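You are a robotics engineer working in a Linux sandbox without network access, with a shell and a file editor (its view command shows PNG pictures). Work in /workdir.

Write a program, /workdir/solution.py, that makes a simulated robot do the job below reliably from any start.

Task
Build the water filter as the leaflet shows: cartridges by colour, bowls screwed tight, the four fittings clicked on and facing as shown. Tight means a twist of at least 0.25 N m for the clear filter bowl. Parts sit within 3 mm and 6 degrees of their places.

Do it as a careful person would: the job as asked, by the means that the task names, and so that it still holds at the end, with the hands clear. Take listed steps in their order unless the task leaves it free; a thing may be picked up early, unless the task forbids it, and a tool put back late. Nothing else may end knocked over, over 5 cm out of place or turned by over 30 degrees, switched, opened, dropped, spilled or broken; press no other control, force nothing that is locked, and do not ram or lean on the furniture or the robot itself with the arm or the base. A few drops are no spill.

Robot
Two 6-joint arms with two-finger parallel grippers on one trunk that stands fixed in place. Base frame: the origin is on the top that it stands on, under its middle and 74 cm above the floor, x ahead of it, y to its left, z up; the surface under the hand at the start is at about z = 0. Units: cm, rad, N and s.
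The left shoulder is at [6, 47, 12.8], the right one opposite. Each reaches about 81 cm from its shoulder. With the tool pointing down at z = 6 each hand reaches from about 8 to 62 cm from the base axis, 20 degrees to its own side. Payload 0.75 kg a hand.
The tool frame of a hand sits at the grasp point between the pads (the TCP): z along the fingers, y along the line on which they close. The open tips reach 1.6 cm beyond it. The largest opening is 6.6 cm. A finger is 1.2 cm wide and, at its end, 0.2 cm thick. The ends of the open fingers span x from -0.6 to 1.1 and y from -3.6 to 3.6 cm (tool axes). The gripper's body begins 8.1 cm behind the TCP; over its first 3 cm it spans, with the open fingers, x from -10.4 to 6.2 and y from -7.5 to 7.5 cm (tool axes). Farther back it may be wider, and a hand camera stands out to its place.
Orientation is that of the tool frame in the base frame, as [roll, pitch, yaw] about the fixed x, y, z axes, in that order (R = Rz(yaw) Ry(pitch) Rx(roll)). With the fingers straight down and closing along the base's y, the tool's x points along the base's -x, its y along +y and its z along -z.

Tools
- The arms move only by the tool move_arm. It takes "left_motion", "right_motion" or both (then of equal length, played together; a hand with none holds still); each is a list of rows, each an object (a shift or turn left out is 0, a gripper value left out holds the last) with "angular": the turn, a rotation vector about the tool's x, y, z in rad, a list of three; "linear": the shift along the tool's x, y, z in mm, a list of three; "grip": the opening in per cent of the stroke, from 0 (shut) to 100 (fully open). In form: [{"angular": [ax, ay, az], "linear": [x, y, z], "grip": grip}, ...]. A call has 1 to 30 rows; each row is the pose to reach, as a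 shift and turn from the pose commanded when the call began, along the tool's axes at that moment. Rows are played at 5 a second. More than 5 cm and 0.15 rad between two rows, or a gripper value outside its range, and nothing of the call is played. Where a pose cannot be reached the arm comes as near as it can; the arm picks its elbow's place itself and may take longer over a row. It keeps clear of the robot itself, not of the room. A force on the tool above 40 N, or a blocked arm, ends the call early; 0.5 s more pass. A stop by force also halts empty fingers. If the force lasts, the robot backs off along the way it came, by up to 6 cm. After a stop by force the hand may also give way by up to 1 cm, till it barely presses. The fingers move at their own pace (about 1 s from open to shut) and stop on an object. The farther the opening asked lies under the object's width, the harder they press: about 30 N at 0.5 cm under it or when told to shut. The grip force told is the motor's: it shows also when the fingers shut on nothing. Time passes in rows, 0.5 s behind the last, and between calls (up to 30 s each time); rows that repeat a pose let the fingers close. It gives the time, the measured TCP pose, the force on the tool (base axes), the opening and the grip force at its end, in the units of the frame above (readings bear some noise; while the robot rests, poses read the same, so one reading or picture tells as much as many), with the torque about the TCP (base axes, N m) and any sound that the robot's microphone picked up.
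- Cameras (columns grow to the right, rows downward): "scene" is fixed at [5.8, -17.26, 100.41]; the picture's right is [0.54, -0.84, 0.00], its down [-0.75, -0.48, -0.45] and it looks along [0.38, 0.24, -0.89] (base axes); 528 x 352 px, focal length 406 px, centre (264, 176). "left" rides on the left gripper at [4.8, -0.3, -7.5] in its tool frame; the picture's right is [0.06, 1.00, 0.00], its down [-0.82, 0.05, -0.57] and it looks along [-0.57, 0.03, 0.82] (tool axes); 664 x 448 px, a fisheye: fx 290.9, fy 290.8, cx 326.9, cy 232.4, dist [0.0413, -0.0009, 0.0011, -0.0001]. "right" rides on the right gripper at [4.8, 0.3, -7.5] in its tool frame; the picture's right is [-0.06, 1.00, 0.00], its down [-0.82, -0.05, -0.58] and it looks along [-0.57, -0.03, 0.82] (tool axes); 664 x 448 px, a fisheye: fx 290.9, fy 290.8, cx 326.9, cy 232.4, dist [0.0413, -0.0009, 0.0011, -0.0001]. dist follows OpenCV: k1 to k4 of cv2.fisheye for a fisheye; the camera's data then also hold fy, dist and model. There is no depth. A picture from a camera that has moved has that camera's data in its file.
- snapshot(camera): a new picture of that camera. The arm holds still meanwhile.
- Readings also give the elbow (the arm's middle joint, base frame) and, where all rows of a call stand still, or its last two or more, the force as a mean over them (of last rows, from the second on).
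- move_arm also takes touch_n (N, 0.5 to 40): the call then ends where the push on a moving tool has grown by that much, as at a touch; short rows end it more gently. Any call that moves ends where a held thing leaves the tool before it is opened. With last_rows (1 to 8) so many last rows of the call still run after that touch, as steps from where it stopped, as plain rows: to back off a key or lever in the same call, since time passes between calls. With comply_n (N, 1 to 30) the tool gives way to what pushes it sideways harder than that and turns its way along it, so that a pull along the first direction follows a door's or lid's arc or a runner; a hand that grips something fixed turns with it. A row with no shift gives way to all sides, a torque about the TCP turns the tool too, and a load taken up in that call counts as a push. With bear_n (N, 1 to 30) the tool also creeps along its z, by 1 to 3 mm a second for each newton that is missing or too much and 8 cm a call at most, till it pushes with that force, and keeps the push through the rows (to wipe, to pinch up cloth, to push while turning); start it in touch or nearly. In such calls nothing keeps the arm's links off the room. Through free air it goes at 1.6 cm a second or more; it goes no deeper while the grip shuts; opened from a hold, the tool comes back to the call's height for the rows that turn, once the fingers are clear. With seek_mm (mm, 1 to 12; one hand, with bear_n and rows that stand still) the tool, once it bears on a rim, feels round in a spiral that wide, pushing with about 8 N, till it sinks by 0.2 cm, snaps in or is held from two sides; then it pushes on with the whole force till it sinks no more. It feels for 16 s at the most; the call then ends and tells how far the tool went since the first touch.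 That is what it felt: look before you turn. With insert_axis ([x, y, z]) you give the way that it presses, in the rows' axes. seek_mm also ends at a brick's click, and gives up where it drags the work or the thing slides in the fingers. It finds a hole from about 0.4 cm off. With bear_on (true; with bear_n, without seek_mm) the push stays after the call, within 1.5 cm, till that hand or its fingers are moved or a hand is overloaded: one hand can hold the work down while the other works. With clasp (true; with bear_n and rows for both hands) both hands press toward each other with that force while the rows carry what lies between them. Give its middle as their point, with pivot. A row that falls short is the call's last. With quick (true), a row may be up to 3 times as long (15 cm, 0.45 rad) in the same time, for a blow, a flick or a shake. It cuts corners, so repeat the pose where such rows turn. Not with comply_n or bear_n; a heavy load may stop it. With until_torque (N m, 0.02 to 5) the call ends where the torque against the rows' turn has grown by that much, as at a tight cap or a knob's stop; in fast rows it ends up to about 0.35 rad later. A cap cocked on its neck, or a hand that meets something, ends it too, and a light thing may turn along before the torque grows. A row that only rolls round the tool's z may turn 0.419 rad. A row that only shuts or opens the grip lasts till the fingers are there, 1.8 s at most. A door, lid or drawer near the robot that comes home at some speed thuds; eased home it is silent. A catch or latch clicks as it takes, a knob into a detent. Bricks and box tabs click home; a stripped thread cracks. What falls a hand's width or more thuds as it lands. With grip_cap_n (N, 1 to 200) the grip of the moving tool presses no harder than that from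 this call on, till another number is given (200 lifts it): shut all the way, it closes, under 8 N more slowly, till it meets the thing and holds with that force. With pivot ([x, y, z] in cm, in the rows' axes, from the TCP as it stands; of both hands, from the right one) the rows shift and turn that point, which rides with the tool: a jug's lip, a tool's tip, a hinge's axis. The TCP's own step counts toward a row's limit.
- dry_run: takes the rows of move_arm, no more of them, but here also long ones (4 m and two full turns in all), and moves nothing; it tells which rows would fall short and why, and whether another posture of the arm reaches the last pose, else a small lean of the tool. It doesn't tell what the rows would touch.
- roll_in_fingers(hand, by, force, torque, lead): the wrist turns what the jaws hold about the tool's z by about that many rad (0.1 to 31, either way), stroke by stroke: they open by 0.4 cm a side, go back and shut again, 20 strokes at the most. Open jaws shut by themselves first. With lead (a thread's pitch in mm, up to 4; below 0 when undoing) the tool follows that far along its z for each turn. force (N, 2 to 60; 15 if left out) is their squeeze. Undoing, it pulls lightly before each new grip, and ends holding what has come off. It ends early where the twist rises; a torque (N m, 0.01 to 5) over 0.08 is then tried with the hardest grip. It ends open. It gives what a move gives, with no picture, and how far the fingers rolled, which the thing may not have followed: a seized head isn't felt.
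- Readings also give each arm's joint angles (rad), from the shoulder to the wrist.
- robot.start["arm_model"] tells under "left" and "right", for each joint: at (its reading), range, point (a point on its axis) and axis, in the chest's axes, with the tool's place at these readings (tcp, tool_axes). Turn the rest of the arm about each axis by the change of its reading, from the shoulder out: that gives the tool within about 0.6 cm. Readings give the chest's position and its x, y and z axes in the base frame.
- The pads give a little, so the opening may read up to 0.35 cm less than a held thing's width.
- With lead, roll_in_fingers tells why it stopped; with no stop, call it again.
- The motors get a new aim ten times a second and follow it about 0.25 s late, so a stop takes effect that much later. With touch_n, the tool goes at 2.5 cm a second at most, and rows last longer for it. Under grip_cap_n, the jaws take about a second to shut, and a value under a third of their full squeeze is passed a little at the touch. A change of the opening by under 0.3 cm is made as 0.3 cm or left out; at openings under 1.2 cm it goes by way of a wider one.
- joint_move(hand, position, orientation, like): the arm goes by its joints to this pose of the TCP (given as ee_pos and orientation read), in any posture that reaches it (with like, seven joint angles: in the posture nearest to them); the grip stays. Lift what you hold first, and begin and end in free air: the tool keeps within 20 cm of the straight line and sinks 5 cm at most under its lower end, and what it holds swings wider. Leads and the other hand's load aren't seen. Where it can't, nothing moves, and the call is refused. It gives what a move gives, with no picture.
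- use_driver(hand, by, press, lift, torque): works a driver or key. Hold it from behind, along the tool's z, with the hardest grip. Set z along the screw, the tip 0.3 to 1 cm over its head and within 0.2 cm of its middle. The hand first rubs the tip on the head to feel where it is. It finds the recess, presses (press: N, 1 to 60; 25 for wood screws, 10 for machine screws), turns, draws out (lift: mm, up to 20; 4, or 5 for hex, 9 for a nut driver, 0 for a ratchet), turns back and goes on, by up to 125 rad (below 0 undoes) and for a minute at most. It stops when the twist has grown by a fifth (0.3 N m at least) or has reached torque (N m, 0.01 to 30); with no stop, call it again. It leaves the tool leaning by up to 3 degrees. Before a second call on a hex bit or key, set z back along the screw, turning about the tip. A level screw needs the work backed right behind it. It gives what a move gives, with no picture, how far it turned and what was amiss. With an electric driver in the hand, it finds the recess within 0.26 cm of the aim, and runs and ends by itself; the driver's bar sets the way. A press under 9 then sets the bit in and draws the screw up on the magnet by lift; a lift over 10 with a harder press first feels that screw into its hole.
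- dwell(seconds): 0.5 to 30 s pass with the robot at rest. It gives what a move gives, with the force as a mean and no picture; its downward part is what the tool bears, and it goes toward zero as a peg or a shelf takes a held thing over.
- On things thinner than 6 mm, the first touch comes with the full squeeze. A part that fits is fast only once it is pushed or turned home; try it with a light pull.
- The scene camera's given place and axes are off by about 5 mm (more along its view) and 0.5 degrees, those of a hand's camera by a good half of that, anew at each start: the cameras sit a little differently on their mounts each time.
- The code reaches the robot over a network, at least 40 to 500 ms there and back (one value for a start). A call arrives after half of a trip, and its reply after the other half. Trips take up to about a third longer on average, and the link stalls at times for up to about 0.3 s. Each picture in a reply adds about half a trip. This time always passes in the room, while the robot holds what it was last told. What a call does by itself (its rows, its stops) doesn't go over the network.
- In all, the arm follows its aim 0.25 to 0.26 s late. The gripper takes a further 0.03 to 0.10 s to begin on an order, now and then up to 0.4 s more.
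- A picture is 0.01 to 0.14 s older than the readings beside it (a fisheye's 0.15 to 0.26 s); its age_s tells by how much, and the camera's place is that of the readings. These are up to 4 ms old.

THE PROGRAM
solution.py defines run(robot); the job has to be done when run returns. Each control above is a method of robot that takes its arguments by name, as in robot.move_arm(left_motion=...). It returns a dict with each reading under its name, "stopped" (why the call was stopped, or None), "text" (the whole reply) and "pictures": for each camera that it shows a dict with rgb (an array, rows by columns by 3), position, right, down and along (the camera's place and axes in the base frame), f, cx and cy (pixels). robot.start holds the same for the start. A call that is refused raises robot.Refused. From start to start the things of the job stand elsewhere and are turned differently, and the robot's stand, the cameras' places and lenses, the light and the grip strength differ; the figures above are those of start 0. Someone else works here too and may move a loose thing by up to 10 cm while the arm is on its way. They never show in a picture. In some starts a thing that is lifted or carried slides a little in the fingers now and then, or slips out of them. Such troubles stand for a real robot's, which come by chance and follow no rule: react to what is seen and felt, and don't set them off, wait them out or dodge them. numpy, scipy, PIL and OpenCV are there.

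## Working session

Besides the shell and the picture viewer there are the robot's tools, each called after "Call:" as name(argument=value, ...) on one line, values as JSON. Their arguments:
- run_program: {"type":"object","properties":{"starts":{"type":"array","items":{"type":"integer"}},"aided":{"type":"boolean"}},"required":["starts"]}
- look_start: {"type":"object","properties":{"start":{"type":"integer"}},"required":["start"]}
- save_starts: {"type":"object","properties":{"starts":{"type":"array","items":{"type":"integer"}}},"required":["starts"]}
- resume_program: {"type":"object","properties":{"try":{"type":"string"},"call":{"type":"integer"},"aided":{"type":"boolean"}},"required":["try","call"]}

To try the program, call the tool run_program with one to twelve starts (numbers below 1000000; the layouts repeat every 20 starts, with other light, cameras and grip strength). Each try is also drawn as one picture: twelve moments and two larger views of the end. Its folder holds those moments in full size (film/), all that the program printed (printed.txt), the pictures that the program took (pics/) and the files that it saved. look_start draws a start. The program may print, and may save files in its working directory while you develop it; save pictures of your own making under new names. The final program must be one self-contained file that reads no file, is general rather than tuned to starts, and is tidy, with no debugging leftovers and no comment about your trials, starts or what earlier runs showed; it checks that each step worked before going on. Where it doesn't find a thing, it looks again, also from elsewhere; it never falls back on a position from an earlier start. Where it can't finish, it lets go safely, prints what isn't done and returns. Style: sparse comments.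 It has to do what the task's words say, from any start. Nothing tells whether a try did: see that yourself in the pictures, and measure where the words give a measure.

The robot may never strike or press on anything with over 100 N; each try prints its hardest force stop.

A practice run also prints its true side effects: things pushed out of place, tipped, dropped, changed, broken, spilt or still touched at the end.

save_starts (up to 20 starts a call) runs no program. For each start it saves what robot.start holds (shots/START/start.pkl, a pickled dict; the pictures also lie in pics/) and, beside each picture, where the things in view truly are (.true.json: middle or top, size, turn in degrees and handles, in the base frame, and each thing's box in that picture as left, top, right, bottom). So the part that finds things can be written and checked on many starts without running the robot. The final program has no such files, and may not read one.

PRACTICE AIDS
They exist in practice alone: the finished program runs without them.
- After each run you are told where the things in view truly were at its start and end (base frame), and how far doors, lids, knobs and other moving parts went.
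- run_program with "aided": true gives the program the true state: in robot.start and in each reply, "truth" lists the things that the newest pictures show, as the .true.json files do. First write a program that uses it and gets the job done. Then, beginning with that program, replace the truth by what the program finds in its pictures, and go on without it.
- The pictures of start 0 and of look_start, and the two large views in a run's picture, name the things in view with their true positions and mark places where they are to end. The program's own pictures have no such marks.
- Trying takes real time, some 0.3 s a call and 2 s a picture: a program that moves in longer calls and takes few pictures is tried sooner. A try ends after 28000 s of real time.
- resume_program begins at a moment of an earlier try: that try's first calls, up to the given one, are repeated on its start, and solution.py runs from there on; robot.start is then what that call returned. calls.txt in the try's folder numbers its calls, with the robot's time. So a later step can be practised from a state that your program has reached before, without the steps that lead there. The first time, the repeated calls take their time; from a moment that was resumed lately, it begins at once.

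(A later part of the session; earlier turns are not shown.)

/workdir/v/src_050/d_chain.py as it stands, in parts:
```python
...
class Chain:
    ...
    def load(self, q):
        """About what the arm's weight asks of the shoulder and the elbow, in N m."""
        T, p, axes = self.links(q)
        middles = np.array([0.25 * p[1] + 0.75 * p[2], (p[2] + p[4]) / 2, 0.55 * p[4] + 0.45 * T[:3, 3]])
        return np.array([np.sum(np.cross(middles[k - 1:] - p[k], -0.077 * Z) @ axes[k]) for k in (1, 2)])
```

View /workdir/v/a1.png

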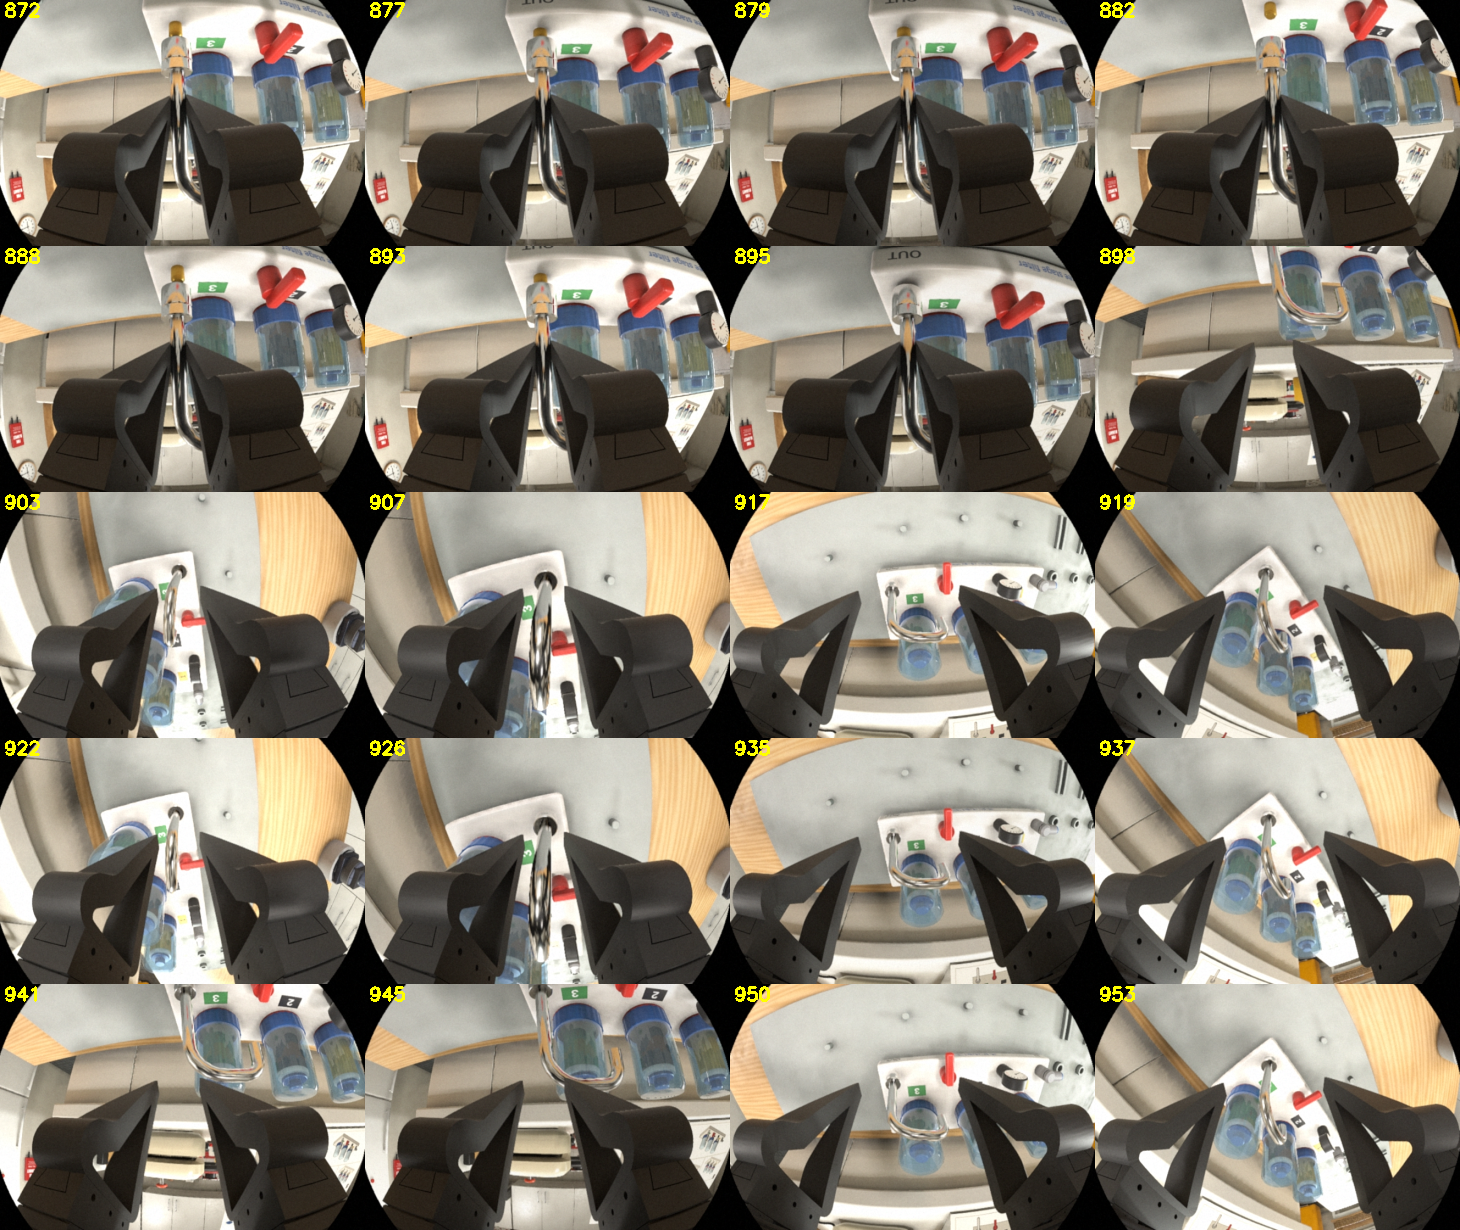

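View /workdir/v/a2.png

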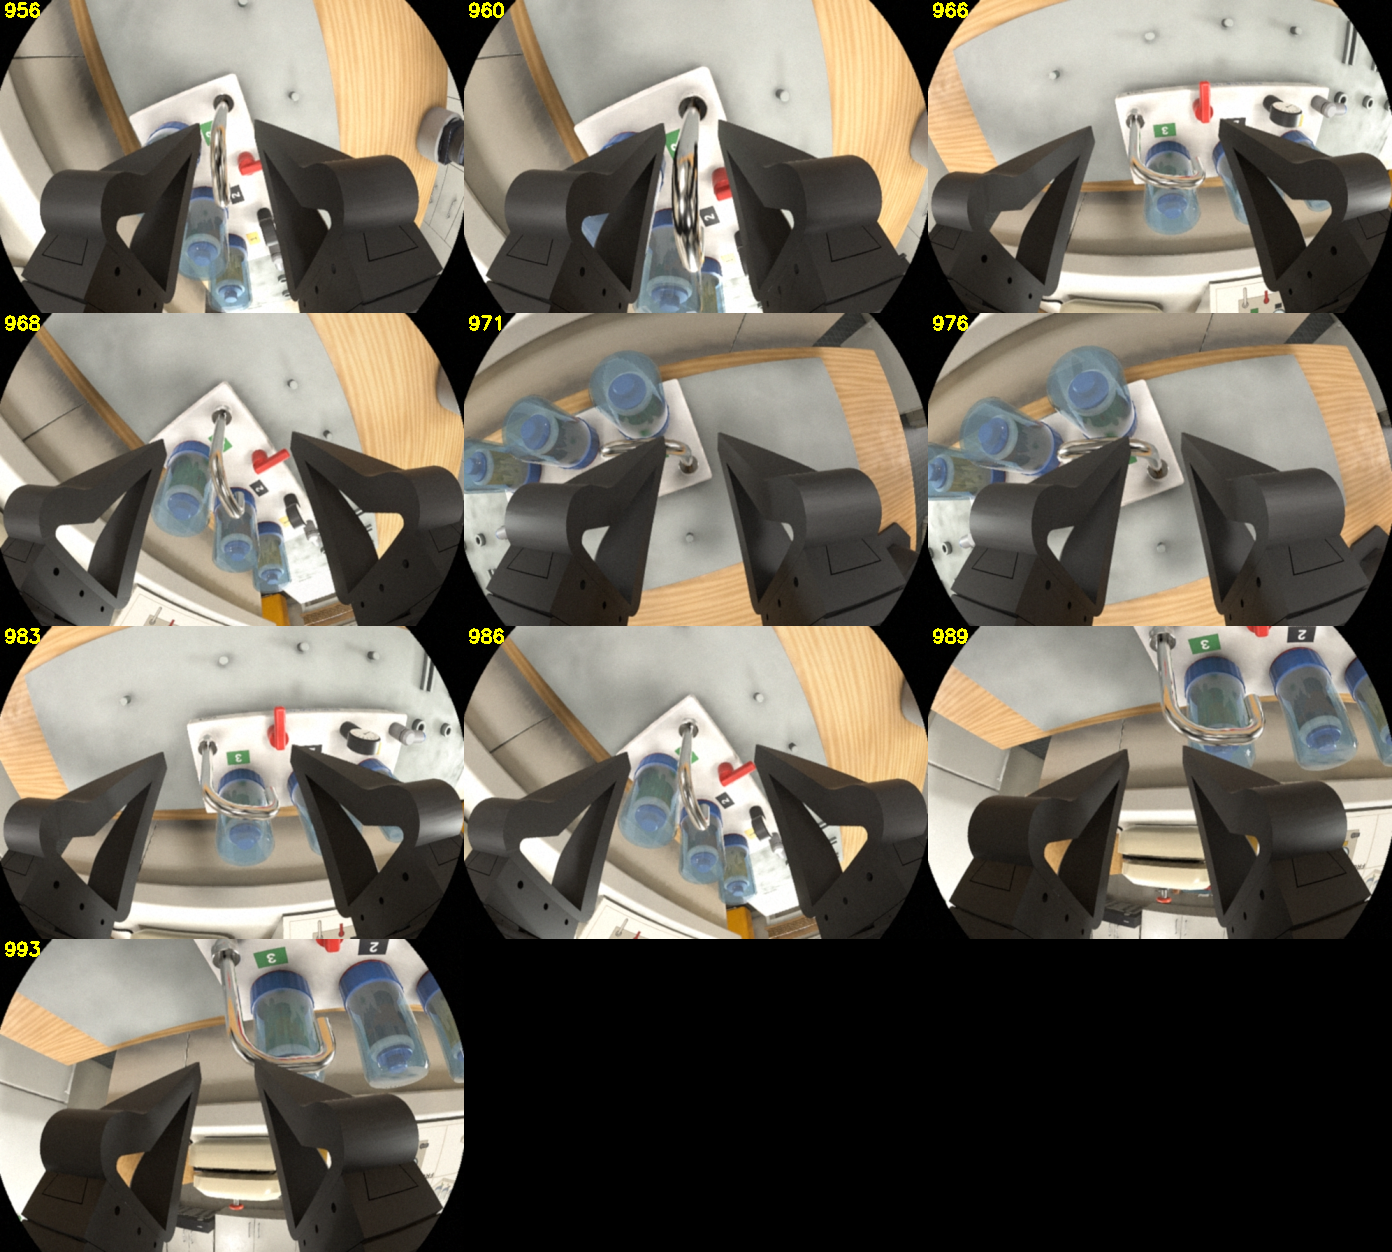

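```bash
cd /workdir; python3 - <<'E'
import glob, json, os, numpy as np
calls=[l.split() for l in open('runs/051_start60/calls.txt')]
snaps=[c for c in calls if c[3]=='snapshot']
pics=sorted(glob.glob('runs/051_start60/pics/*.png'),key=lambda f:int(os.path.basename(f).split('_')[0]))
print(len(snaps),len(pics))
for c,p in list(zip(snaps[::-1],pics[::-1]))[:45][::-1]:
    j=json.load(open(p[:-4]+'.json'))
    print(c[0],c[1],os.path.basename(p),np.round(j['position'],2),np.round(j['along'],2))
E
sed -n 770,835p runs/051_start60/calls.txt | tr '\n' ';'; echo; cat src/e_arm.py
```

```text
238 241
753 1507.7 808_right.png [30.47 -5.87 15.6 ] [ 0.64 -0.06 -0.77]
758 1512.2 813_right.png [30.54 -5.86 14.9 ] [ 0.64 -0.06 -0.77]
760 1514.9 815_right.png [30.56 -5.86 13.81] [ 0.63 -0.06 -0.77]
762 1518.8 817_right.png [30.57 -5.86 13.31] [ 0.63 -0.06 -0.77]
764 1521.0 820_right.png [30.59 -5.78 13.34] [ 0.63 -0.06 -0.77]
767 1526.0 823_right.png [31.59 -6.43 17.3 ] [ 0.58  0.01 -0.81]
774 1536.7 830_right.png [31.57 -6.44 17.07] [ 0.58  0.01 -0.81]
779 1552.8 835_right.png [ 33.96 -24.48  23.14] [-0.4   0.08 -0.91]
781 1557.7 837_right.png [ 34.02 -24.45  14.12] [-0.41  0.08 -0.91]
791 1580.2 847_right.png [ 19.82 -23.78  25.24] [ 0.58 -0.01 -0.81]
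793 1590.8 849_right.png [ 23.33 -30.47  25.19] [ 0.32  0.5  -0.81]
795 1603.8 852_right.png [ 28.01 -20.26  13.98] [ 0.07 -0.   -1.  ]
797 1606.7 854_right.png [ 27.93 -20.26  11.36] [ 0.07 -0.01 -1.  ]
802 1613.0 859_right.png [ 27.92 -20.28  13.58] [ 0.07  0.   -1.  ]
807 1629.2 864_right.png [ 25.97 -13.8   14.46] [ 0.99  0.   -0.1 ]
815 1640.2 872_right.png [ 25.96 -13.7   12.32] [ 0.99  0.01 -0.1 ]
820 1645.6 877_right.png [ 26.01 -13.84  11.38] [ 1.    0.01 -0.09]
822 1649.4 879_right.png [ 26.06 -13.79  11.25] [ 1.    0.02 -0.08]
825 1653.9 882_right.png [ 26.02 -13.86  14.55] [ 0.99  0.01 -0.1 ]
831 1662.8 888_right.png [ 26.03 -13.91  12.36] [ 1.    0.01 -0.1 ]
836 1668.2 893_right.png [ 26.07 -13.83  11.34] [ 1.    0.01 -0.09]
838 1672.0 895_right.png [ 26.1  -13.84  10.52] [ 0.99  0.01 -0.1 ]
841 1679.0 898_right.png [ 26.19 -13.79  18.92] [ 1.    0.01 -0.1 ]
845 1689.6 903_right.png [ 35.05 -16.61  25.95] [ 0.08  0.45 -0.89]
849 1697.0 907_right.png [ 35.93 -16.67  19.01] [ 0.06  0.46 -0.89]
859 1713.3 917_right.png [ 27.51 -11.08  24.94] [ 0.58 -0.   -0.82]
861 1723.8 919_right.png [ 31.86 -18.75  24.85] [ 0.32  0.51 -0.8 ]
864 1736.8 922_right.png [ 36.13 -16.79  25.21] [ 0.04  0.48 -0.88]
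868 1743.8 926_right.png [ 36.04 -17.15  18.35] [ 0.07  0.5  -0.86]
877 1759.2 935_right.png [ 27.87 -11.31  24.94] [ 0.58 -0.01 -0.82]
879 1770.7 937_right.png [ 32.48 -18.95  24.84] [ 0.32  0.5  -0.8 ]
882 1786.6 941_right.png [ 27.29 -12.47  19.05] [ 0.97 -0.12 -0.23]
886 1791.4 945_right.png [ 27.59 -12.28  17.53] [ 0.98 -0.12 -0.17]
891 1800.3 950_right.png [ 28.3  -11.06  24.39] [ 0.57 -0.02 -0.82]
894 1812.8 953_right.png [ 32.63 -19.04  25.02] [ 0.32  0.5  -0.8 ]
897 1825.7 956_right.png [ 36.35 -16.72  24.64] [ 0.08  0.44 -0.89]
901 1831.8 960_right.png [ 36.22 -16.81  19.1 ] [ 0.13  0.47 -0.88]
907 1844.0 966_right.png [ 28.62 -11.3   25.11] [ 0.58 -0.01 -0.81]
909 1855.0 968_right.png [ 32.86 -19.02  24.87] [ 0.32  0.5  -0.8 ]
912 1872.1 971_right.png [ 35.44 -12.61  25.79] [ 0.01 -0.05 -1.  ]
916 1877.3 976_right.png [ 35.17 -12.96  24.18] [ 0.06 -0.01 -1.  ]
923 1892.5 983_right.png [ 29.05 -11.18  24.4 ] [ 0.57 -0.02 -0.82]
926 1905.4 986_right.png [ 33.   -19.17  25.12] [ 0.32  0.5  -0.8 ]
929 1922.9 989_right.png [ 28.59 -10.98  20.06] [ 0.91 -0.29 -0.31]
933 1927.8 993_right.png [ 28.33 -10.88  18.5 ] [ 0.92 -0.27 -0.27]
770 1529.3 s joint_move;771 1532.6 s move_arm;772 1534.6 s move_arm;773 1536.5 s move_arm;774 1536.7 s snapshot;775 1539.0 s move_arm;776 1541.3 s move_arm;777 1548.1 s move_arm;778 1552.6 s move_arm;779 1552.8 s snapshot;780 1557.5 s move_arm;781 1557.7 s snapshot;782 1559.0 s joint_move;783 1560.0 s joint_move;784 1561.7 s move_arm;785 1563.9 s move_arm;786 1565.4 s move_arm;787 1568.1 s move_arm;788 1569.1 s joint_move;789 1575.8 s move_arm;790 1580.0 s move_arm;791 1580.2 s snapshot;792 1590.6 s move_arm;793 1590.8 s snapshot;794 1603.6 s move_arm;795 1603.8 s snapshot;796 1606.5 s move_arm;797 1606.7 s snapshot;798 1608.0 s joint_move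;799 1608.9 s joint_move;800 1610.6 s move_arm;801 1612.8 s move_arm;802 1613.0 s snapshot;803 1616.4 s move_arm;804 1623.1 s move_arm;805 1627.5 s move_arm;806 1629.0 s move_arm;807 1629.2 s snapshot;808 1630.4 s joint_move;809 1631.3 s joint_move;810 1633.0 s move_arm;811 1634.7 s move_arm;812 1636.6 s move_arm;813 1638.3 s move_arm;814 1640.0 s move_arm;815 1640.2 s snapshot;816 1641.4 s joint_move;817 1642.3 s joint_move;818 1643.3 s joint_move;819 1645.4 s move_arm;820 1645.6 s snapshot;821 1649.2 s move_arm;822 1649.4 s snapshot;823 1651.6 s move_arm;824 1653.7 s move_arm;825 1653.9 s snapshot;826 1655.9 s move_arm;827 1657.7 s move_arm;828 1659.4 s move_arm;829 1661.1 s move_arm;830 1662.6 s move_arm;831 1662.8 s snapshot;832 1664.1 s joint_move;833 1665.0 s joint_move;834 1665.9 s joint_move;835 1668.0 s move_arm;
MAT = 1.0

# Joint friction: how far each joint trails its aim, and the least step worth breaking it loose for.
TRAIL = np.array([2.2, 5.0, 6.5, 2.5, 5.5, 3.5]) * 1e-3
LEAST = np.array([0.6, 1.0, 1.0, 1.5, 1.5, 3.0]) * 1e-3
STIFFNESS = np.array([300, 240, 350, 80, 130, 80]) * 100  # N cm per rad


class Trouble(Exception):
    """A step didn't go as it should."""


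class Refused(Trouble):
    """The robot would not make a move."""


def sounds(reply):
    return reply.get('text', '').partition('heard:')[2].partition('\n')[0]


def eased(rows):
    """Shares of a way that begin and end gently."""
    shares = np.linspace(0, 1, int(1.25 * rows) + 2)[1:]
    return shares - 0.08 * np.sin(2 * np.pi * shares)


def line(start, goal, step=2.0):
    way = gap(start, goal)
    return [twist(way * share, start[:3, 3]) @ start for share in eased(max(norm(way[:3]) / step, norm(way[3:]) / 0.09))]


class Arm:
    """One arm. Poses of its hand are those of the real fingers, not of the readings."""

    def __init__(self, robot, side, errors):
        self.robot, self.side, self.chain = robot, side, Chain(robot.start, side)
        self.sign, self.x, self.snapped = self.chain.sign, errors, False
        self.take(robot.start)
        self.aim, self.aim_known = self.q, False
        self.bias = np.zeros((2, 6))
        self.told_mount = inv(self.chain.pose(self.q)) @ View(robot.start['pictures'][side]).read
        self.mount, self.mount_share = self.told_mount, 0
        self.width, self.held, self.grasp, self.hold = STROKE, None, None, None
        self.looked_from = np.zeros(3)

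    def take(self, reply):
        def read(name):
            return np.array(reply[f'{self.side}_{name}'], float)

        tool = frame(read('ee_pos'), Rotation.from_euler('xyz', read('orientation')).as_matrix())
        self.q = self.chain.solve(tool, read('joint angles')[JOINTS])[0]
        self.opening, self.squeeze, self.torque = float(read('opening')), float(read('gripper_force')), read('torque')
        self.reply, self.stopped = reply, reply.get('stopped') or ''
        self.snapped |= 'snap' in sounds(reply)

    def camera(self, q, x=None):
        x = self.x if x is None else x
        return twist(x[6:12], self.chain.shoulder) @ self.chain.pose(q + x[:6]) @ self.told_mount @ twist(x[12:18] + x[18:])

    def hand(self, q=None):
        return self.camera(self.q if q is None else q) @ inv(self.mount)

    def joints(self, hand, q):
        """The readings at which the hand has a pose, and by how much that is out of reach."""
        x = self.x
        tool = inv(twist(x[6:12], self.chain.shoulder)) @ hand @ self.mount @ inv(self.told_mount @ twist(x[12:18] + x[18:]))
        true, miss = self.chain.solve(tool, q + x[:6])
        return true - x[:6], miss

    def lag(self, q, way):
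        """Where the joints come to rest, relative to their aims, after moving in the given ways."""
        load = self.chain.load(q)[0]
        middle, trail = self.bias.mean(0), TRAIL + (self.bias[0] - self.bias[1]) / 2
        middle[1:3] += 3.1e-3 * load + 3e-3, 6e-3
        trail[1] += 2.05e-3 * abs(load)
        return middle - way * trail

    def call(self, control, **how):
        """Runs a control that leaves the motors' aim unknown."""
        try:
            self.take(getattr(self.robot, control)(**how))
        except self.robot.Refused as refusal:
            raise Refused(f'a move was refused ({refusal})')
        self.aim, self.aim_known = self.q - self.lag(self.q, 0), False
        if self.held and ('left the tool' in self.stopped or self.opening < min(self.grasp.width - 0.45, 0.7 * self.grasp.width)):
            thing = self.let_go()
            raise Trouble(f'the {thing.kind.name} left the fingers')
        return self.reply

    def let_go(self):
        thing, self.held = self.held, None
        thing.place(self.hand() @ self.hold)
        return thing

    def send(self, aims, **how):
        """Plays joint aims; tells whether all were played."""
        poses = [self.chain.pose(self.aim)]
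        for aim in aims:
            last, step = poses[-1], gap(poses[-1], self.chain.pose(aim))
            parts = int(max(norm(step[:3]) / 4.8, norm(step[3:]) / 0.145)) + 1
            poses += [twist(step * (k + 1) / parts, last[:3, 3]) @ last for k in range(parts)]
        for first in range(0, len(poses) - 1, 30):
            steps = [inv(poses[first]) @ T for T in poses[first + 1:first + 31]]
            rows = [{'linear': (10 * T[:3, 3]).tolist(), 'angular': turn_of(T[:3, :3]).tolist(),
                     'grip': 100 * self.width / STROKE} for T in steps]
            known = self.aim_known
            reply = self.call('move_arm', **{self.side + '_motion': rows}, **how)
            if reply['stopped'] or 'out of reach' in reply['text'] or 'bear_n' in how:
                return False
            self.aim, self.aim_known = aims[-1], known
        return True

    def jump(self, aim):
        """In free air: sets the motors' aim outright."""
        T = self.chain.pose(aim)
        try:
            self.call('joint_move', hand=self.side, position=T[:3, 3].tolist(), like=np.insert(aim, 2, 0).tolist(),
                      orientation=Rotation.from_matrix(T[:3, :3]).as_euler('xyz').tolist())
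        except Refused:
            self.send([aim] * 2)
        else:
            self.aim, self.aim_known = aim, True
        if self.stopped:
            self.aim, self.aim_known = self.q - self.lag(self.q, 0), False
            raise Trouble(f'the {self.side} hand met something')

    def learn(self, goal, way, gain):
        off = gain * np.clip(self.q - goal, -0.012, 0.012) * (np.abs(way) == 1)
        self.bias += off * np.array([1 - 0.5 * way, 1 + 0.5 * way])

    def course(self, hands):
        """The aims that lead the hand through poses against the joints' friction; where and how the joints arrive."""
        q, way, aims = self.q, np.zeros(6), []
        for hand in hands:
            goal, miss = self.joints(hand, q)
            if miss > 0.5:
                raise Trouble(f'the {self.side} arm cannot reach {hand[:3, 3].round()}')
            way, q = np.clip(way + (goal - q) / (2 * LEAST), -1, 1), goal
            aims.append(q - self.lag(q, way))
        return aims, q, way

    def follow(self, hands, free=True, **how):
        aims, q, way = self.course(hands)
        done = self.send(aims + aims[-1:] * 2 + [q - self.lag(q, 0)], **how)
        if done and free:
            self.learn(q, way, 0.1)
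        return done

    def give(self, q, force, torque=0.0):
        """How far the joints yield when the hand pushes straight down and twists about the upright."""
        return self.chain.jacobian(q)[1].T @ np.r_[-force * Z, 100 * torque * Z] / STIFFNESS

    def press(self, goal, force):
        """Pushes straight down toward a pose, up to a force, and eases off again."""
        start = self.hand()
        shares = np.linspace(0, 1, 9)[1:]
        aims, q, _ = self.course([twist(gap(start, goal) * s, start[:3, 3]) @ start for s in shares])
        give, rest = self.give(q, force), q - self.lag(q, 0)
        rising = [aim + s * give for aim, s in zip(aims, shares)]
        return self.send(rising + rising[-1:] * 3 + [rest + give / 2, rest])

    def move(self, goal, step=2.0, **how):
        return self.follow(line(self.hand(), goal, step), **how)

    def swing(self, goal):
        """Poses on the way to a goal along which the joints turn evenly."""
        way = self.joints(goal, self.chain.posture(goal))[0] - self.q
        rows = max(norm(gap(self.hand(), goal)[:3]) / 2, np.abs(way).max() / 0.09)
        return [self.hand(self.q + share * way) for share in eased(rows)]

    def settle(self, goal, within, point=(0, 0, 0), tries=4):
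        """In free air: nudges the hand till a point that rides with it is where the goal puts it."""
        for nudges in range(tries + 1):
            hand = self.hand()
            off = carry(goal, point) - carry(hand, point)
            close = norm(off[:2]) < within * (1 + nudges / 4) and abs(off[2]) < 0.1 + within + 0.04 * nudges
            there = close and norm(gap(hand, goal)[3:]) < 0.02
            if there or nudges == tries:
                break
            q = self.joints(goal, self.q)[0]
            way = np.sign(q - self.q) * (np.abs(q - self.q) > LEAST)
            self.jump(q - self.lag(q, way))
            self.learn(q, way, 0.2)
        if nudges:
            self.jump(self.q - self.lag(self.q, 0))
        return there

    def regain(self):
        if not self.aim_known:
            self.jump(self.aim)

    def relax(self):
        self.send([self.q - self.lag(self.q, 0)] * 2)

    def grip(self, width, force=200):
        self.width = float(np.clip(width, 0, STROKE))
        self.send([self.aim] * 3, grip_cap_n=force)

    def look(self):
        reply = self.robot.snapshot(camera=self.side)
        view = View(reply['pictures'][self.side])
        self.snapped |= 'snap' in sounds(reply)
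        self.q = view.q = self.chain.solve(view.read @ inv(self.told_mount), self.q)[0]
        view.arm, view.fingers = self, fingers(self.opening)
        return view

    def find_fingers(self, view):
        """Measures where the camera sits on the hand."""
        spread = np.array([0.3, 0.3, 0.35, 0.005, 0.005, 0.005])
        fit = Fit(view, view.fingers, lambda x: twist(x * spread) @ inv(self.told_mount), 6, lambda T: [])
        if fit.share > max(self.mount_share, 0.8):
            self.mount, self.mount_share = inv(fit.place(fit.x)), fit.share
```

```bash
cd /workdir; grep -n "SPOUT" src/c_parts.py src/f_bench.py; cat /tmp/plan.py; cat dev/x_drop.py
```

```text
src/c_parts.py:129:SPOUT = Kind('spout', [
src/c_parts.py:138:SPOUT.sidelong = [lathe([(0.98, 0), (0.98, 2.1)], 'chrome'), Tube(NECK, 0.36, 'chrome')]
src/c_parts.py:139:SPOUT.grips[0].pieces = [*SPOUT.pieces[:2], Tube(NECK, 0.47, None)]
src/c_parts.py:140:SPOUT.grips[0].play = np.array([1, 0.15, 0.3, 0.01, 0.01, 0.01])
src/c_parts.py:145:PINS = {kind: np.array([-4.41, y, SLAB]) for kind, y in ((ELBOW, 11.6), (GAUGE, 4.3), (LEVER, -4.3), (SPOUT, -11.6))}
src/c_parts.py:160:    *[(kind, frame(PINS[kind]), 'its pin') for kind in (GAUGE, ELBOW, LEVER, SPOUT)],
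src/f_bench.py:2:       CARTRIDGES['dark']: 1, GAUGE: 1, ELBOW: 1, SPOUT: 1}
src/f_bench.py:193:        fallen = near(FALLEN) + self.search(view, thing, lying, FALLEN * (0.55 if kind is SPOUT else 1), 16)[:2]
src/f_bench.py:207:        if kind is not SPOUT:
CP=[(k,None) for k in range(3,9)]
SP=[(11,None),(15,None)]
def YW(d): return [(11,None),(15,('yaw',d))]
PLAN={34:CP,40:CP,35:[(3,None),(6,None)]+SP,39:[(3,None),(6,None)]+SP,20:SP,21:SP,22:SP,23:SP,24:YW(6),25:YW(-6),26:YW(11),27:YW(-11)}
for _n in ('face','straighten'): traced(Job,_n)
_ins=Job.insert
def insert(self,arm,goal):
    w=TODO[0]
    if w and w[0]=='yaw': TODO[0]=None; goal=goal@upright((0,0,0),np.radians(w[1]))
    return _ins(self,arm,goal)
Job.insert=insert
# PLAN: start -> [(step, what)], what = ('drop', share of the way, height of its lowest point) | ('off', dx, dy) | ('twist',) | None
_run=run; TODO=[None]
_travel=Job.travel
def travel(self,arm,goal):
    w=TODO[0]
    if arm.held and w and w[0]=='drop':
        TODO[0]=None; self.climb(arm,w[2]); s=arm.hand()
        if w[1]: arm.move(self.over(arm,twist(gap(s,goal)*w[1]*[1,1,0,1,1,1],s[:3,3])@s,w[2]))
        t=arm.let_go(); arm.grip(arm.opening+1.0); arm.grip(0); log('DROPPED',t.kind.name,brief(t.pose)); raise Trouble('test drop of '+t.kind.name)
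    return _travel(self,arm,goal)
Job.travel=travel
_pick=Job.pick
def pick(self,thing,take):
    w=TODO[0]
    if not (w and w[0]=='slide'): return _pick(self,thing,take)
    TODO[0]=None; _pick(self,thing,take._replace(lift=take.lift+w[1])); arm=take.arm
    arm.hold=inv(arm.hand())@raised(arm.hand()@arm.hold,w[1]); arm.move(raised(arm.hand(),0.1)); log('SLID',w[1],arm.hold[:3,3]); self.watch(arm,needed=True)
Job.pick=pick
_align=Job.align
def align(self,arm,goal,h,within):
    w=TODO[0]
    if w and w[0]=='off': TODO[0]=None; goal=frame((w[1],w[2],0))@goal
    return _align(self,arm,goal,h,within)
Job.align=align
_rev=Job.review
def rev(self,arm,thing,seat):
    w=TODO[0]
    if w and w[0]=='twist' and self.strokes:
        TODO[0]=None; log('TWIST before',(SPY.snapshot(camera=arm.side) and 0),mine('bowl',arm.hand()))
        arm.grip(0)
        for k in range(12):
            start, axis = arm.hand(), carry(self.base() @ seat, (0, 0, 0))
            if k==0: s0=start; arm.regain()
            aims,_,_=arm.course([twist(np.r_[0,0,0,0,0,np.radians(0.5*(k+1))],axis)@s0])
            arm.send(aims*3); SPY.snapshot(camera=arm.side); log('TWIST',k,round(heading_of(arm.hand())-heading_of(s0),2),arm.torque,mine('bowl',arm.hand()))
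        arm.relax(); arm.grip(STROKE)
    return _rev(self,arm,thing,seat)
Job.review=rev; Job.strokes=0
_stroke=Job.stroke
def stroke(self,*a): self.strokes+=1; return _stroke(self,*a)
Job.stroke=stroke
_ref=Job.refind
def refind(self,thing,poses):
    try: return _ref(self,thing,poses)
    finally: log(f'{SPY.n} REFOUND',not thing.lost,brief(thing),thing.middle(),'truth',mine(thing.kind.name.split()[-1],thing.pose))
Job.refind=refind
_fit2=Job.fit
def run(robot):
    plan=PLAN[which(robot)]; STEPS[:]=[STEPS[k] for k,_ in plan]; whats=[w for _,w in plan]
    global ONLY; ONLY=list(KIT)
    def fit(self,kind,seat):
        TODO[0]=whats[[s[1] is seat for s in STEPS].index(True)]; return _fit2(self,kind,seat)
    Job.fit=fit
    _run(robot)
```

```bash
cd /workdir; sed -n 1,165p src/c_parts.py
```

```text
class Grip:
    """Where a part is taken: the pads close on `width` at `point`, and the tips go `dip` beyond it.

    The hand comes from one of the `sides`. With one of the `leans` it can take the part straight to its seat;
    the `spare` ones serve to move it about on the mat.
    """

    def __init__(self, point, width, dip, sides=range(-180, 180, 10), leans=range(0, 51, 5), spare=range(-130, 131, 10), wall=0.0):
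        self.point, self.width, self.dip, self.leans = np.array(point, float), width, dip, leans
        self.wall = wall  # how far to the side of the point the pads close
        self.opening = min(STROKE, width + (1.3 if wall else 1.8))
        self.pieces, self.play = None, np.array([1, 0.4, 1, 0.12, 0.3, 0.12])  # how it shows and shifts in the fingers
        self.ways = np.array(list(product(sides, sorted({*leans, *spare}))))
        self.poses, self.seating = np.array([self.hand(*way) for way in self.ways]), np.isin(self.ways[:, 1], leans)

    def hand(self, side, lean):
        """The hand's pose in the part's frame."""
        R, slant = pointing(np.radians(side), np.radians(lean)), np.radians(min(abs(lean), 50))
        depth = max(1.55 - (self.dip - 0.5 * np.sin(slant)) / np.cos(slant), 0.3)
        return frame(self.point - R @ [0.25 + 0.13 * depth, -self.wall, depth], R)

    def clears(self, points):
        """In which of the ways a part stays off the gripper's body and its camera."""
        P = carry_each(np.linalg.inv(self.poses), points)
        return np.all(P[..., 2] > np.where(P[..., 0] > 2, -5.5, -7.6), axis=1)


class Kind:
    """A sort of part. Its frame stands under its middle, with x away from the robot when it is fitted."""

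    def __init__(self, name, pieces, posts, grips=(), ups=(Z,), rest=frame(), stand=(), mouth=1.3,
                 faces=False, reversible=False, squeeze=200, pushes=(6,), pushed_at=None, clarity=0.55):
        self.name, self.pieces, self.grips, self.faces, self.reversible = name, pieces, grips, faces, reversible
        self.posts = np.array(posts, float)  # upright cylinders round it: x, y, radius, top
        self.stand = np.array(stand, float).reshape(-1, 4)  # the same for what it rests on in the kit
        self.rest = rest  # how it stands in the kit
        self.ups = unit(np.array(ups, float))  # the directions that can point up when it has fallen
        self.mouth = mouth  # how high over its seat it meets what takes it
        self.squeeze, self.pushes = squeeze, pushes  # the forces with which it is held and pushed on
        self.clarity = clarity  # the share of its outline that has to be seen
        self.points = np.vstack([piece.points for piece in pieces])
        self.middle = (self.points.min(0) + self.points.max(0)) / 2
        self.top = self.points[:, 2].max()
        self.clear = {grip: grip.clears(self.points) for grip in grips}
        self.pushed_at = pushed_at or (self.top, 0)  # the height and the opening at which fingertips push it home
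        self.sidelong = pieces  # how it shows when it doesn't stand under the hand

    def looks(self, T):
        return self.pieces if T[2, 2] > 0.5 else self.sidelong

    def heights(self, T):
        z = carry(T, self.points)[:, 2]
        return z.min(), z.max()

    def laid(self, R, spot):
        """Its pose when it is turned by R and touches down with its middle over a spot."""
        return frame(spot - R @ self.middle * [1, 1, 0] - Z * self.heights(frame(R=R))[0], R)

    def righted(self, T, before):
        """Of a part that is alike at both ends: the pose with its top up, or else with its foot nearer to where it was."""
        poses = [T] + [T @ twist(np.r_[0, 0, 0, np.pi, 0, 0], self.middle)] * self.reversible
        return min(poses, key=lambda T: norm((T - before)[:2, 3]) - 5 * T[2, 2])

    def falls(self):
        """The ways in which it can lie."""
        for up in self.ups:
            R = turn(unit(np.cross(up, Z) + 1e-6 * Y) * np.arccos(up[2]))
            count = 1 if abs(up[2]) == 1 and not self.faces else 18
            yield from (turn(Z * 2 * np.pi * k / count) @ R for k in range(count))


def cartridge(colour, name):
    return Kind(name + ' cartridge', [
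        lathe([(1.84, 0), (1.84, 0.62)], 'white', weight=0.3),
        lathe([(1.8, 0.62), (1.8, 7.2)], colour),
        lathe([(1.84, 7.2), (1.84, 7.8)], 'white'),
        lathe([(0.6, 7.8), (0.6, 7.81)], 'dark'),
    ], [(0, 0, 1.85, 7.8)], [Grip((0, 0, 6.2), 3.62, 1.5), Grip((0, 0, 3), 3.62, 1.5, leans=(), spare=ACROSS)], (Z, X),
        mouth=1.9, reversible=True, pushes=(6, 12, 20, 28), pushed_at=(7.8, 2.0))


STROKE = 6.6
CIRCLE = np.array([[np.cos(a), np.sin(a), 0] for a in np.linspace(0, 2 * np.pi, 49)])
ARCH = CIRCLE[:25, [0, 2, 1]]
NECK = np.vstack([2.2 * Z, 2.3 * ARCH[:13] + [-2.3, 0, 8.4], 1.5 * ARCH[12:] + [-3.73, 0, 9.2], [-5.23, 0, 8]])
BEND = (-1.6, 0, 8.65)
PEG = [(0, 0, 0.45, 1.3)]
FRONT, FLANK, ANY_LEAN = (0, 180), (-90, 90), sorted(range(-50, 51, 5), key=abs)
ACROSS = (-110, -90, -70, 70, 90, 110)
TWIST = Grip((0, 0, 8.0), 5.4, 1.3, leans=range(0, 36, 5), spare=())
FOOT = Grip((0, 0, 0.8), 1.96, 0.9, range(-180, 180, 30), (), (-130, -110, -90, 90, 110, 130))

RING = Kind('seal ring', [
    Tube(2.62 * CIRCLE + 0.24 * Z, 0.24, 'red'),
], [(0, 0, 2.9, 0.5)], [Grip((0, 0, 0.24), 0.48, 0.7, spare=range(-50, 0, 10), wall=2.62)], rest=frame(0.74 * Z),
    mouth=1.45, reversible=True, squeeze=10, stand=[(x, y, 0.3, 0.74) for x in np.linspace(-2.8, 2.8, 12) for y in (-0.8, 0.8)])
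CARTRIDGES = {'yellow': cartridge('yellow', 'yellow'), 'dark': cartridge('dark', 'black'), 'green': cartridge('green', 'green')}
PLUG = Kind('end plug', [
    lathe([(0.45, 0), (0.55, 0.2), (0.55, 1.04)], 'blue', weight=0.3),
    lathe([(1.49, 1.04), (1.49, 1.32), (1.41, 1.4)], 'blue'),
    lathe([(0.79, 1.4), (0.79, 2.3), (0.69, 2.4)], 'blue'),
], [(0, 0, 1.5, 2.4)], [Grip((0, 0, 2.0), 1.58, 0.5), Grip((0, 0, 1.2), 2.98, 0.8, leans=())],
    (Z, (0.74, 0, 0.67), (0.82, 0, -0.57), -Z), frame(0.1 * Z), [(0, 0, 1, 1.14)], 1.1, pushes=(6, 12, 20, 28))
BOWL = Kind('bowl', [
    lathe([(2.9, 0), (2.9, 2.0)], 'band', sides=48),
    lathe([(2.75, 2.0), (2.7, 9.03), (2.4, 9.51), (1.7, 9.72)], 'glass', sides=48),
], [(0, 0, 2.9, 9.6)],
    [Grip((0, 0, 6.4), 5.4, 1.3, leans=range(0, 41, 5)), Grip((0, 0, 3.8), 5.4, 1.3, leans=(), spare=(-130, *ACROSS, 130)), TWIST],
    (Z, X, -Z), mouth=9.5)
ELBOW = Kind('inlet elbow', [
    lathe([(0.98, 0), (0.98, 2.92), (0.7, 3.2)], 'grey'),
    lathe([(0.8, 0), (0.8, 2.6)], 'grey', 2.4 * Z, Y),
    lathe([(0.64, 2.6), (0.64, 2.9)], 'blue', 2.4 * Z, Y),
], [(0, 0, 1, 3.2), (0, 2.0, 0.9, 3.2)], [Grip((0, 0.8, 2.4), 3.6, 1.2, FRONT, ANY_LEAN), FOOT],
    (Z, X, -X), stand=PEG, faces=True)
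GAUGE = Kind('gauge', [
    lathe([(0.98, 0), (0.98, 2.1)], 'dark'),
    lathe([(1.56, 0.81), (1.69, 0.68), (1.69, -0.66), (1.56, -0.79)], 'dark', 3.7 * Z, X),
    lathe([(1.49, -0.79), (1.49, -0.84)], 'white', 3.7 * Z, X),
], [(0, 0.8, 1, 5.4), (0, -0.8, 1, 5.4)],
    [Grip((0, 0, 3.7), 3.38, 1.2, FRONT, ANY_LEAN), Grip((0, 0, 3.7), 1.65, 1.2, FLANK, ()), FOOT],
    (Z, X, -X, (0, 1, 0.2), (0, -1, 0.2)), stand=PEG, faces=True)
LEVER = Kind('lever', [
    lathe([(0.975, 0), (0.975, 2.14)], 'red'),
    block((-3.4, -0.49, 2.0), (0.9, 0.49, 3.0), 'red', 0.29),
], [(0, 0, 1, 3), (-2.4, 0, 1, 3)],
    [Grip((0, 0, 1.5), 1.95, 1.0, FRONT, ANY_LEAN), Grip((-1.22, 0, 2.5), 4.33, 0.8, FLANK, ()), FOOT],
    (Z, (0.14, 1, 0), (0.14, -1, 0), -Z), stand=PEG, faces=True)
SPOUT = Kind('spout', [
    lathe([(0.98, 0), (0.98, 2.1)]),
    lathe([(0.91, 2.1), (0.91, 2.2)], 'mirror', weight=3),  # its shoulder mirrors the gripper or a lamp
    Tube(NECK, 0.41, 'chrome'),
], [(0, 0, 1, 11.2), (-2.6, 0, 1, 11.2), (-5.2, 0, 1, 11.2)],
    [Grip((-0.25, 0, 3.75), 0.94, 1.3, (180,), (-5, -10, -15), ()),
     Grip((0, 0, 4.5), 0.94, 0.8, FLANK, (-50, -45, 45, 50), [*range(-130, -30, 10), *range(40, 131, 10)]), FOOT],
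    ((0.05, 1, -0.045), (0.05, -1, -0.045)), frame(0.1 * Z, turn((0.014, -0.097, -0.028))), PEG,
    mouth=1.5, faces=True, pushes=(3,), pushed_at=(2.2, 1.35), clarity=0.45)
SPOUT.sidelong = [lathe([(0.98, 0), (0.98, 2.1)], 'chrome'), Tube(NECK, 0.36, 'chrome')]
SPOUT.grips[0].pieces = [*SPOUT.pieces[:2], Tube(NECK, 0.47, None)]
SPOUT.grips[0].play = np.array([1, 0.15, 0.3, 0.01, 0.01, 0.01])

SLAB = 2.6
COUNTER_FRONT, COUNTER_TOP, COUNTER_THINGS = 11.5, 14.0, 15.0  # the worktop behind the table, in the base's frame
SOCKETS = [np.array([2.4, y, SLAB]) for y in (8.6, 0, -8.6)]
PINS = {kind: np.array([-4.41, y, SLAB]) for kind, y in ((ELBOW, 11.6), (GAUGE, 4.3), (LEVER, -4.3), (SPOUT, -11.6))}
BASE = Kind('base', [
    block((-6.4, -13.8, 0.25), (6.4, 13.8, SLAB), 'white', 0.35, 0.5),
    *[block(s + [-5.007, -1.293, -0.01], s + [-3.313, 1.293, 0.01], c) for s, c in zip(SOCKETS, CARTRIDGES)],
    *[lathe([(0.487, 0), (0.487, 1.08), (0.365, 1.29)], 'yellow', p) for p in PINS.values()],
    *[lathe([(2.3, 0), (2.3, 1.4)], 'white', s, weight=0) for s in SOCKETS],
    *[lathe([(1.94, 1.415), (1.94, 1.425)], 'dark', s, weight=0.4) for s in SOCKETS],
], [(x, y, 3.4, SLAB) for x in (-3.5, 3.5) for y in np.linspace(-11, 11, 6)]
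    + [(*s[:2], 2.3, SLAB + 1.9) for s in SOCKETS] + [(*p[:2], 0.5, SLAB + 1.3) for p in PINS.values()])

STEPS = [
    *[(RING, frame(SOCKETS[k]), f'socket {k + 1}') for k in (2, 1, 0)],
    *[(list(CARTRIDGES.values())[k], frame(SOCKETS[k]), f'socket {k + 1}') for k in (2, 1, 0)],
    *[(PLUG, frame(SOCKETS[k] + 6.82 * Z), f'cartridge {k + 1}') for k in (2, 1, 0)],
    *[(BOWL, frame(SOCKETS[k] + 0.4 * Z), f'socket {k + 1}') for k in (0, 1, 2)],
    *[(kind, frame(PINS[kind]), 'its pin') for kind in (GAUGE, ELBOW, LEVER, SPOUT)],
]

FINGER = [
    (np.array([[0.945, 0.03, 1.552], [0.915, 0.18, 1.5], [-0.049, -0.007, 1.465], [1.692, 2.073, -2.5],
               [-1.47, 0.381, -2.5], [2.0, 0.15, -2.5], [-1.17, 1.2, -2.5]]), 'dark'),
```

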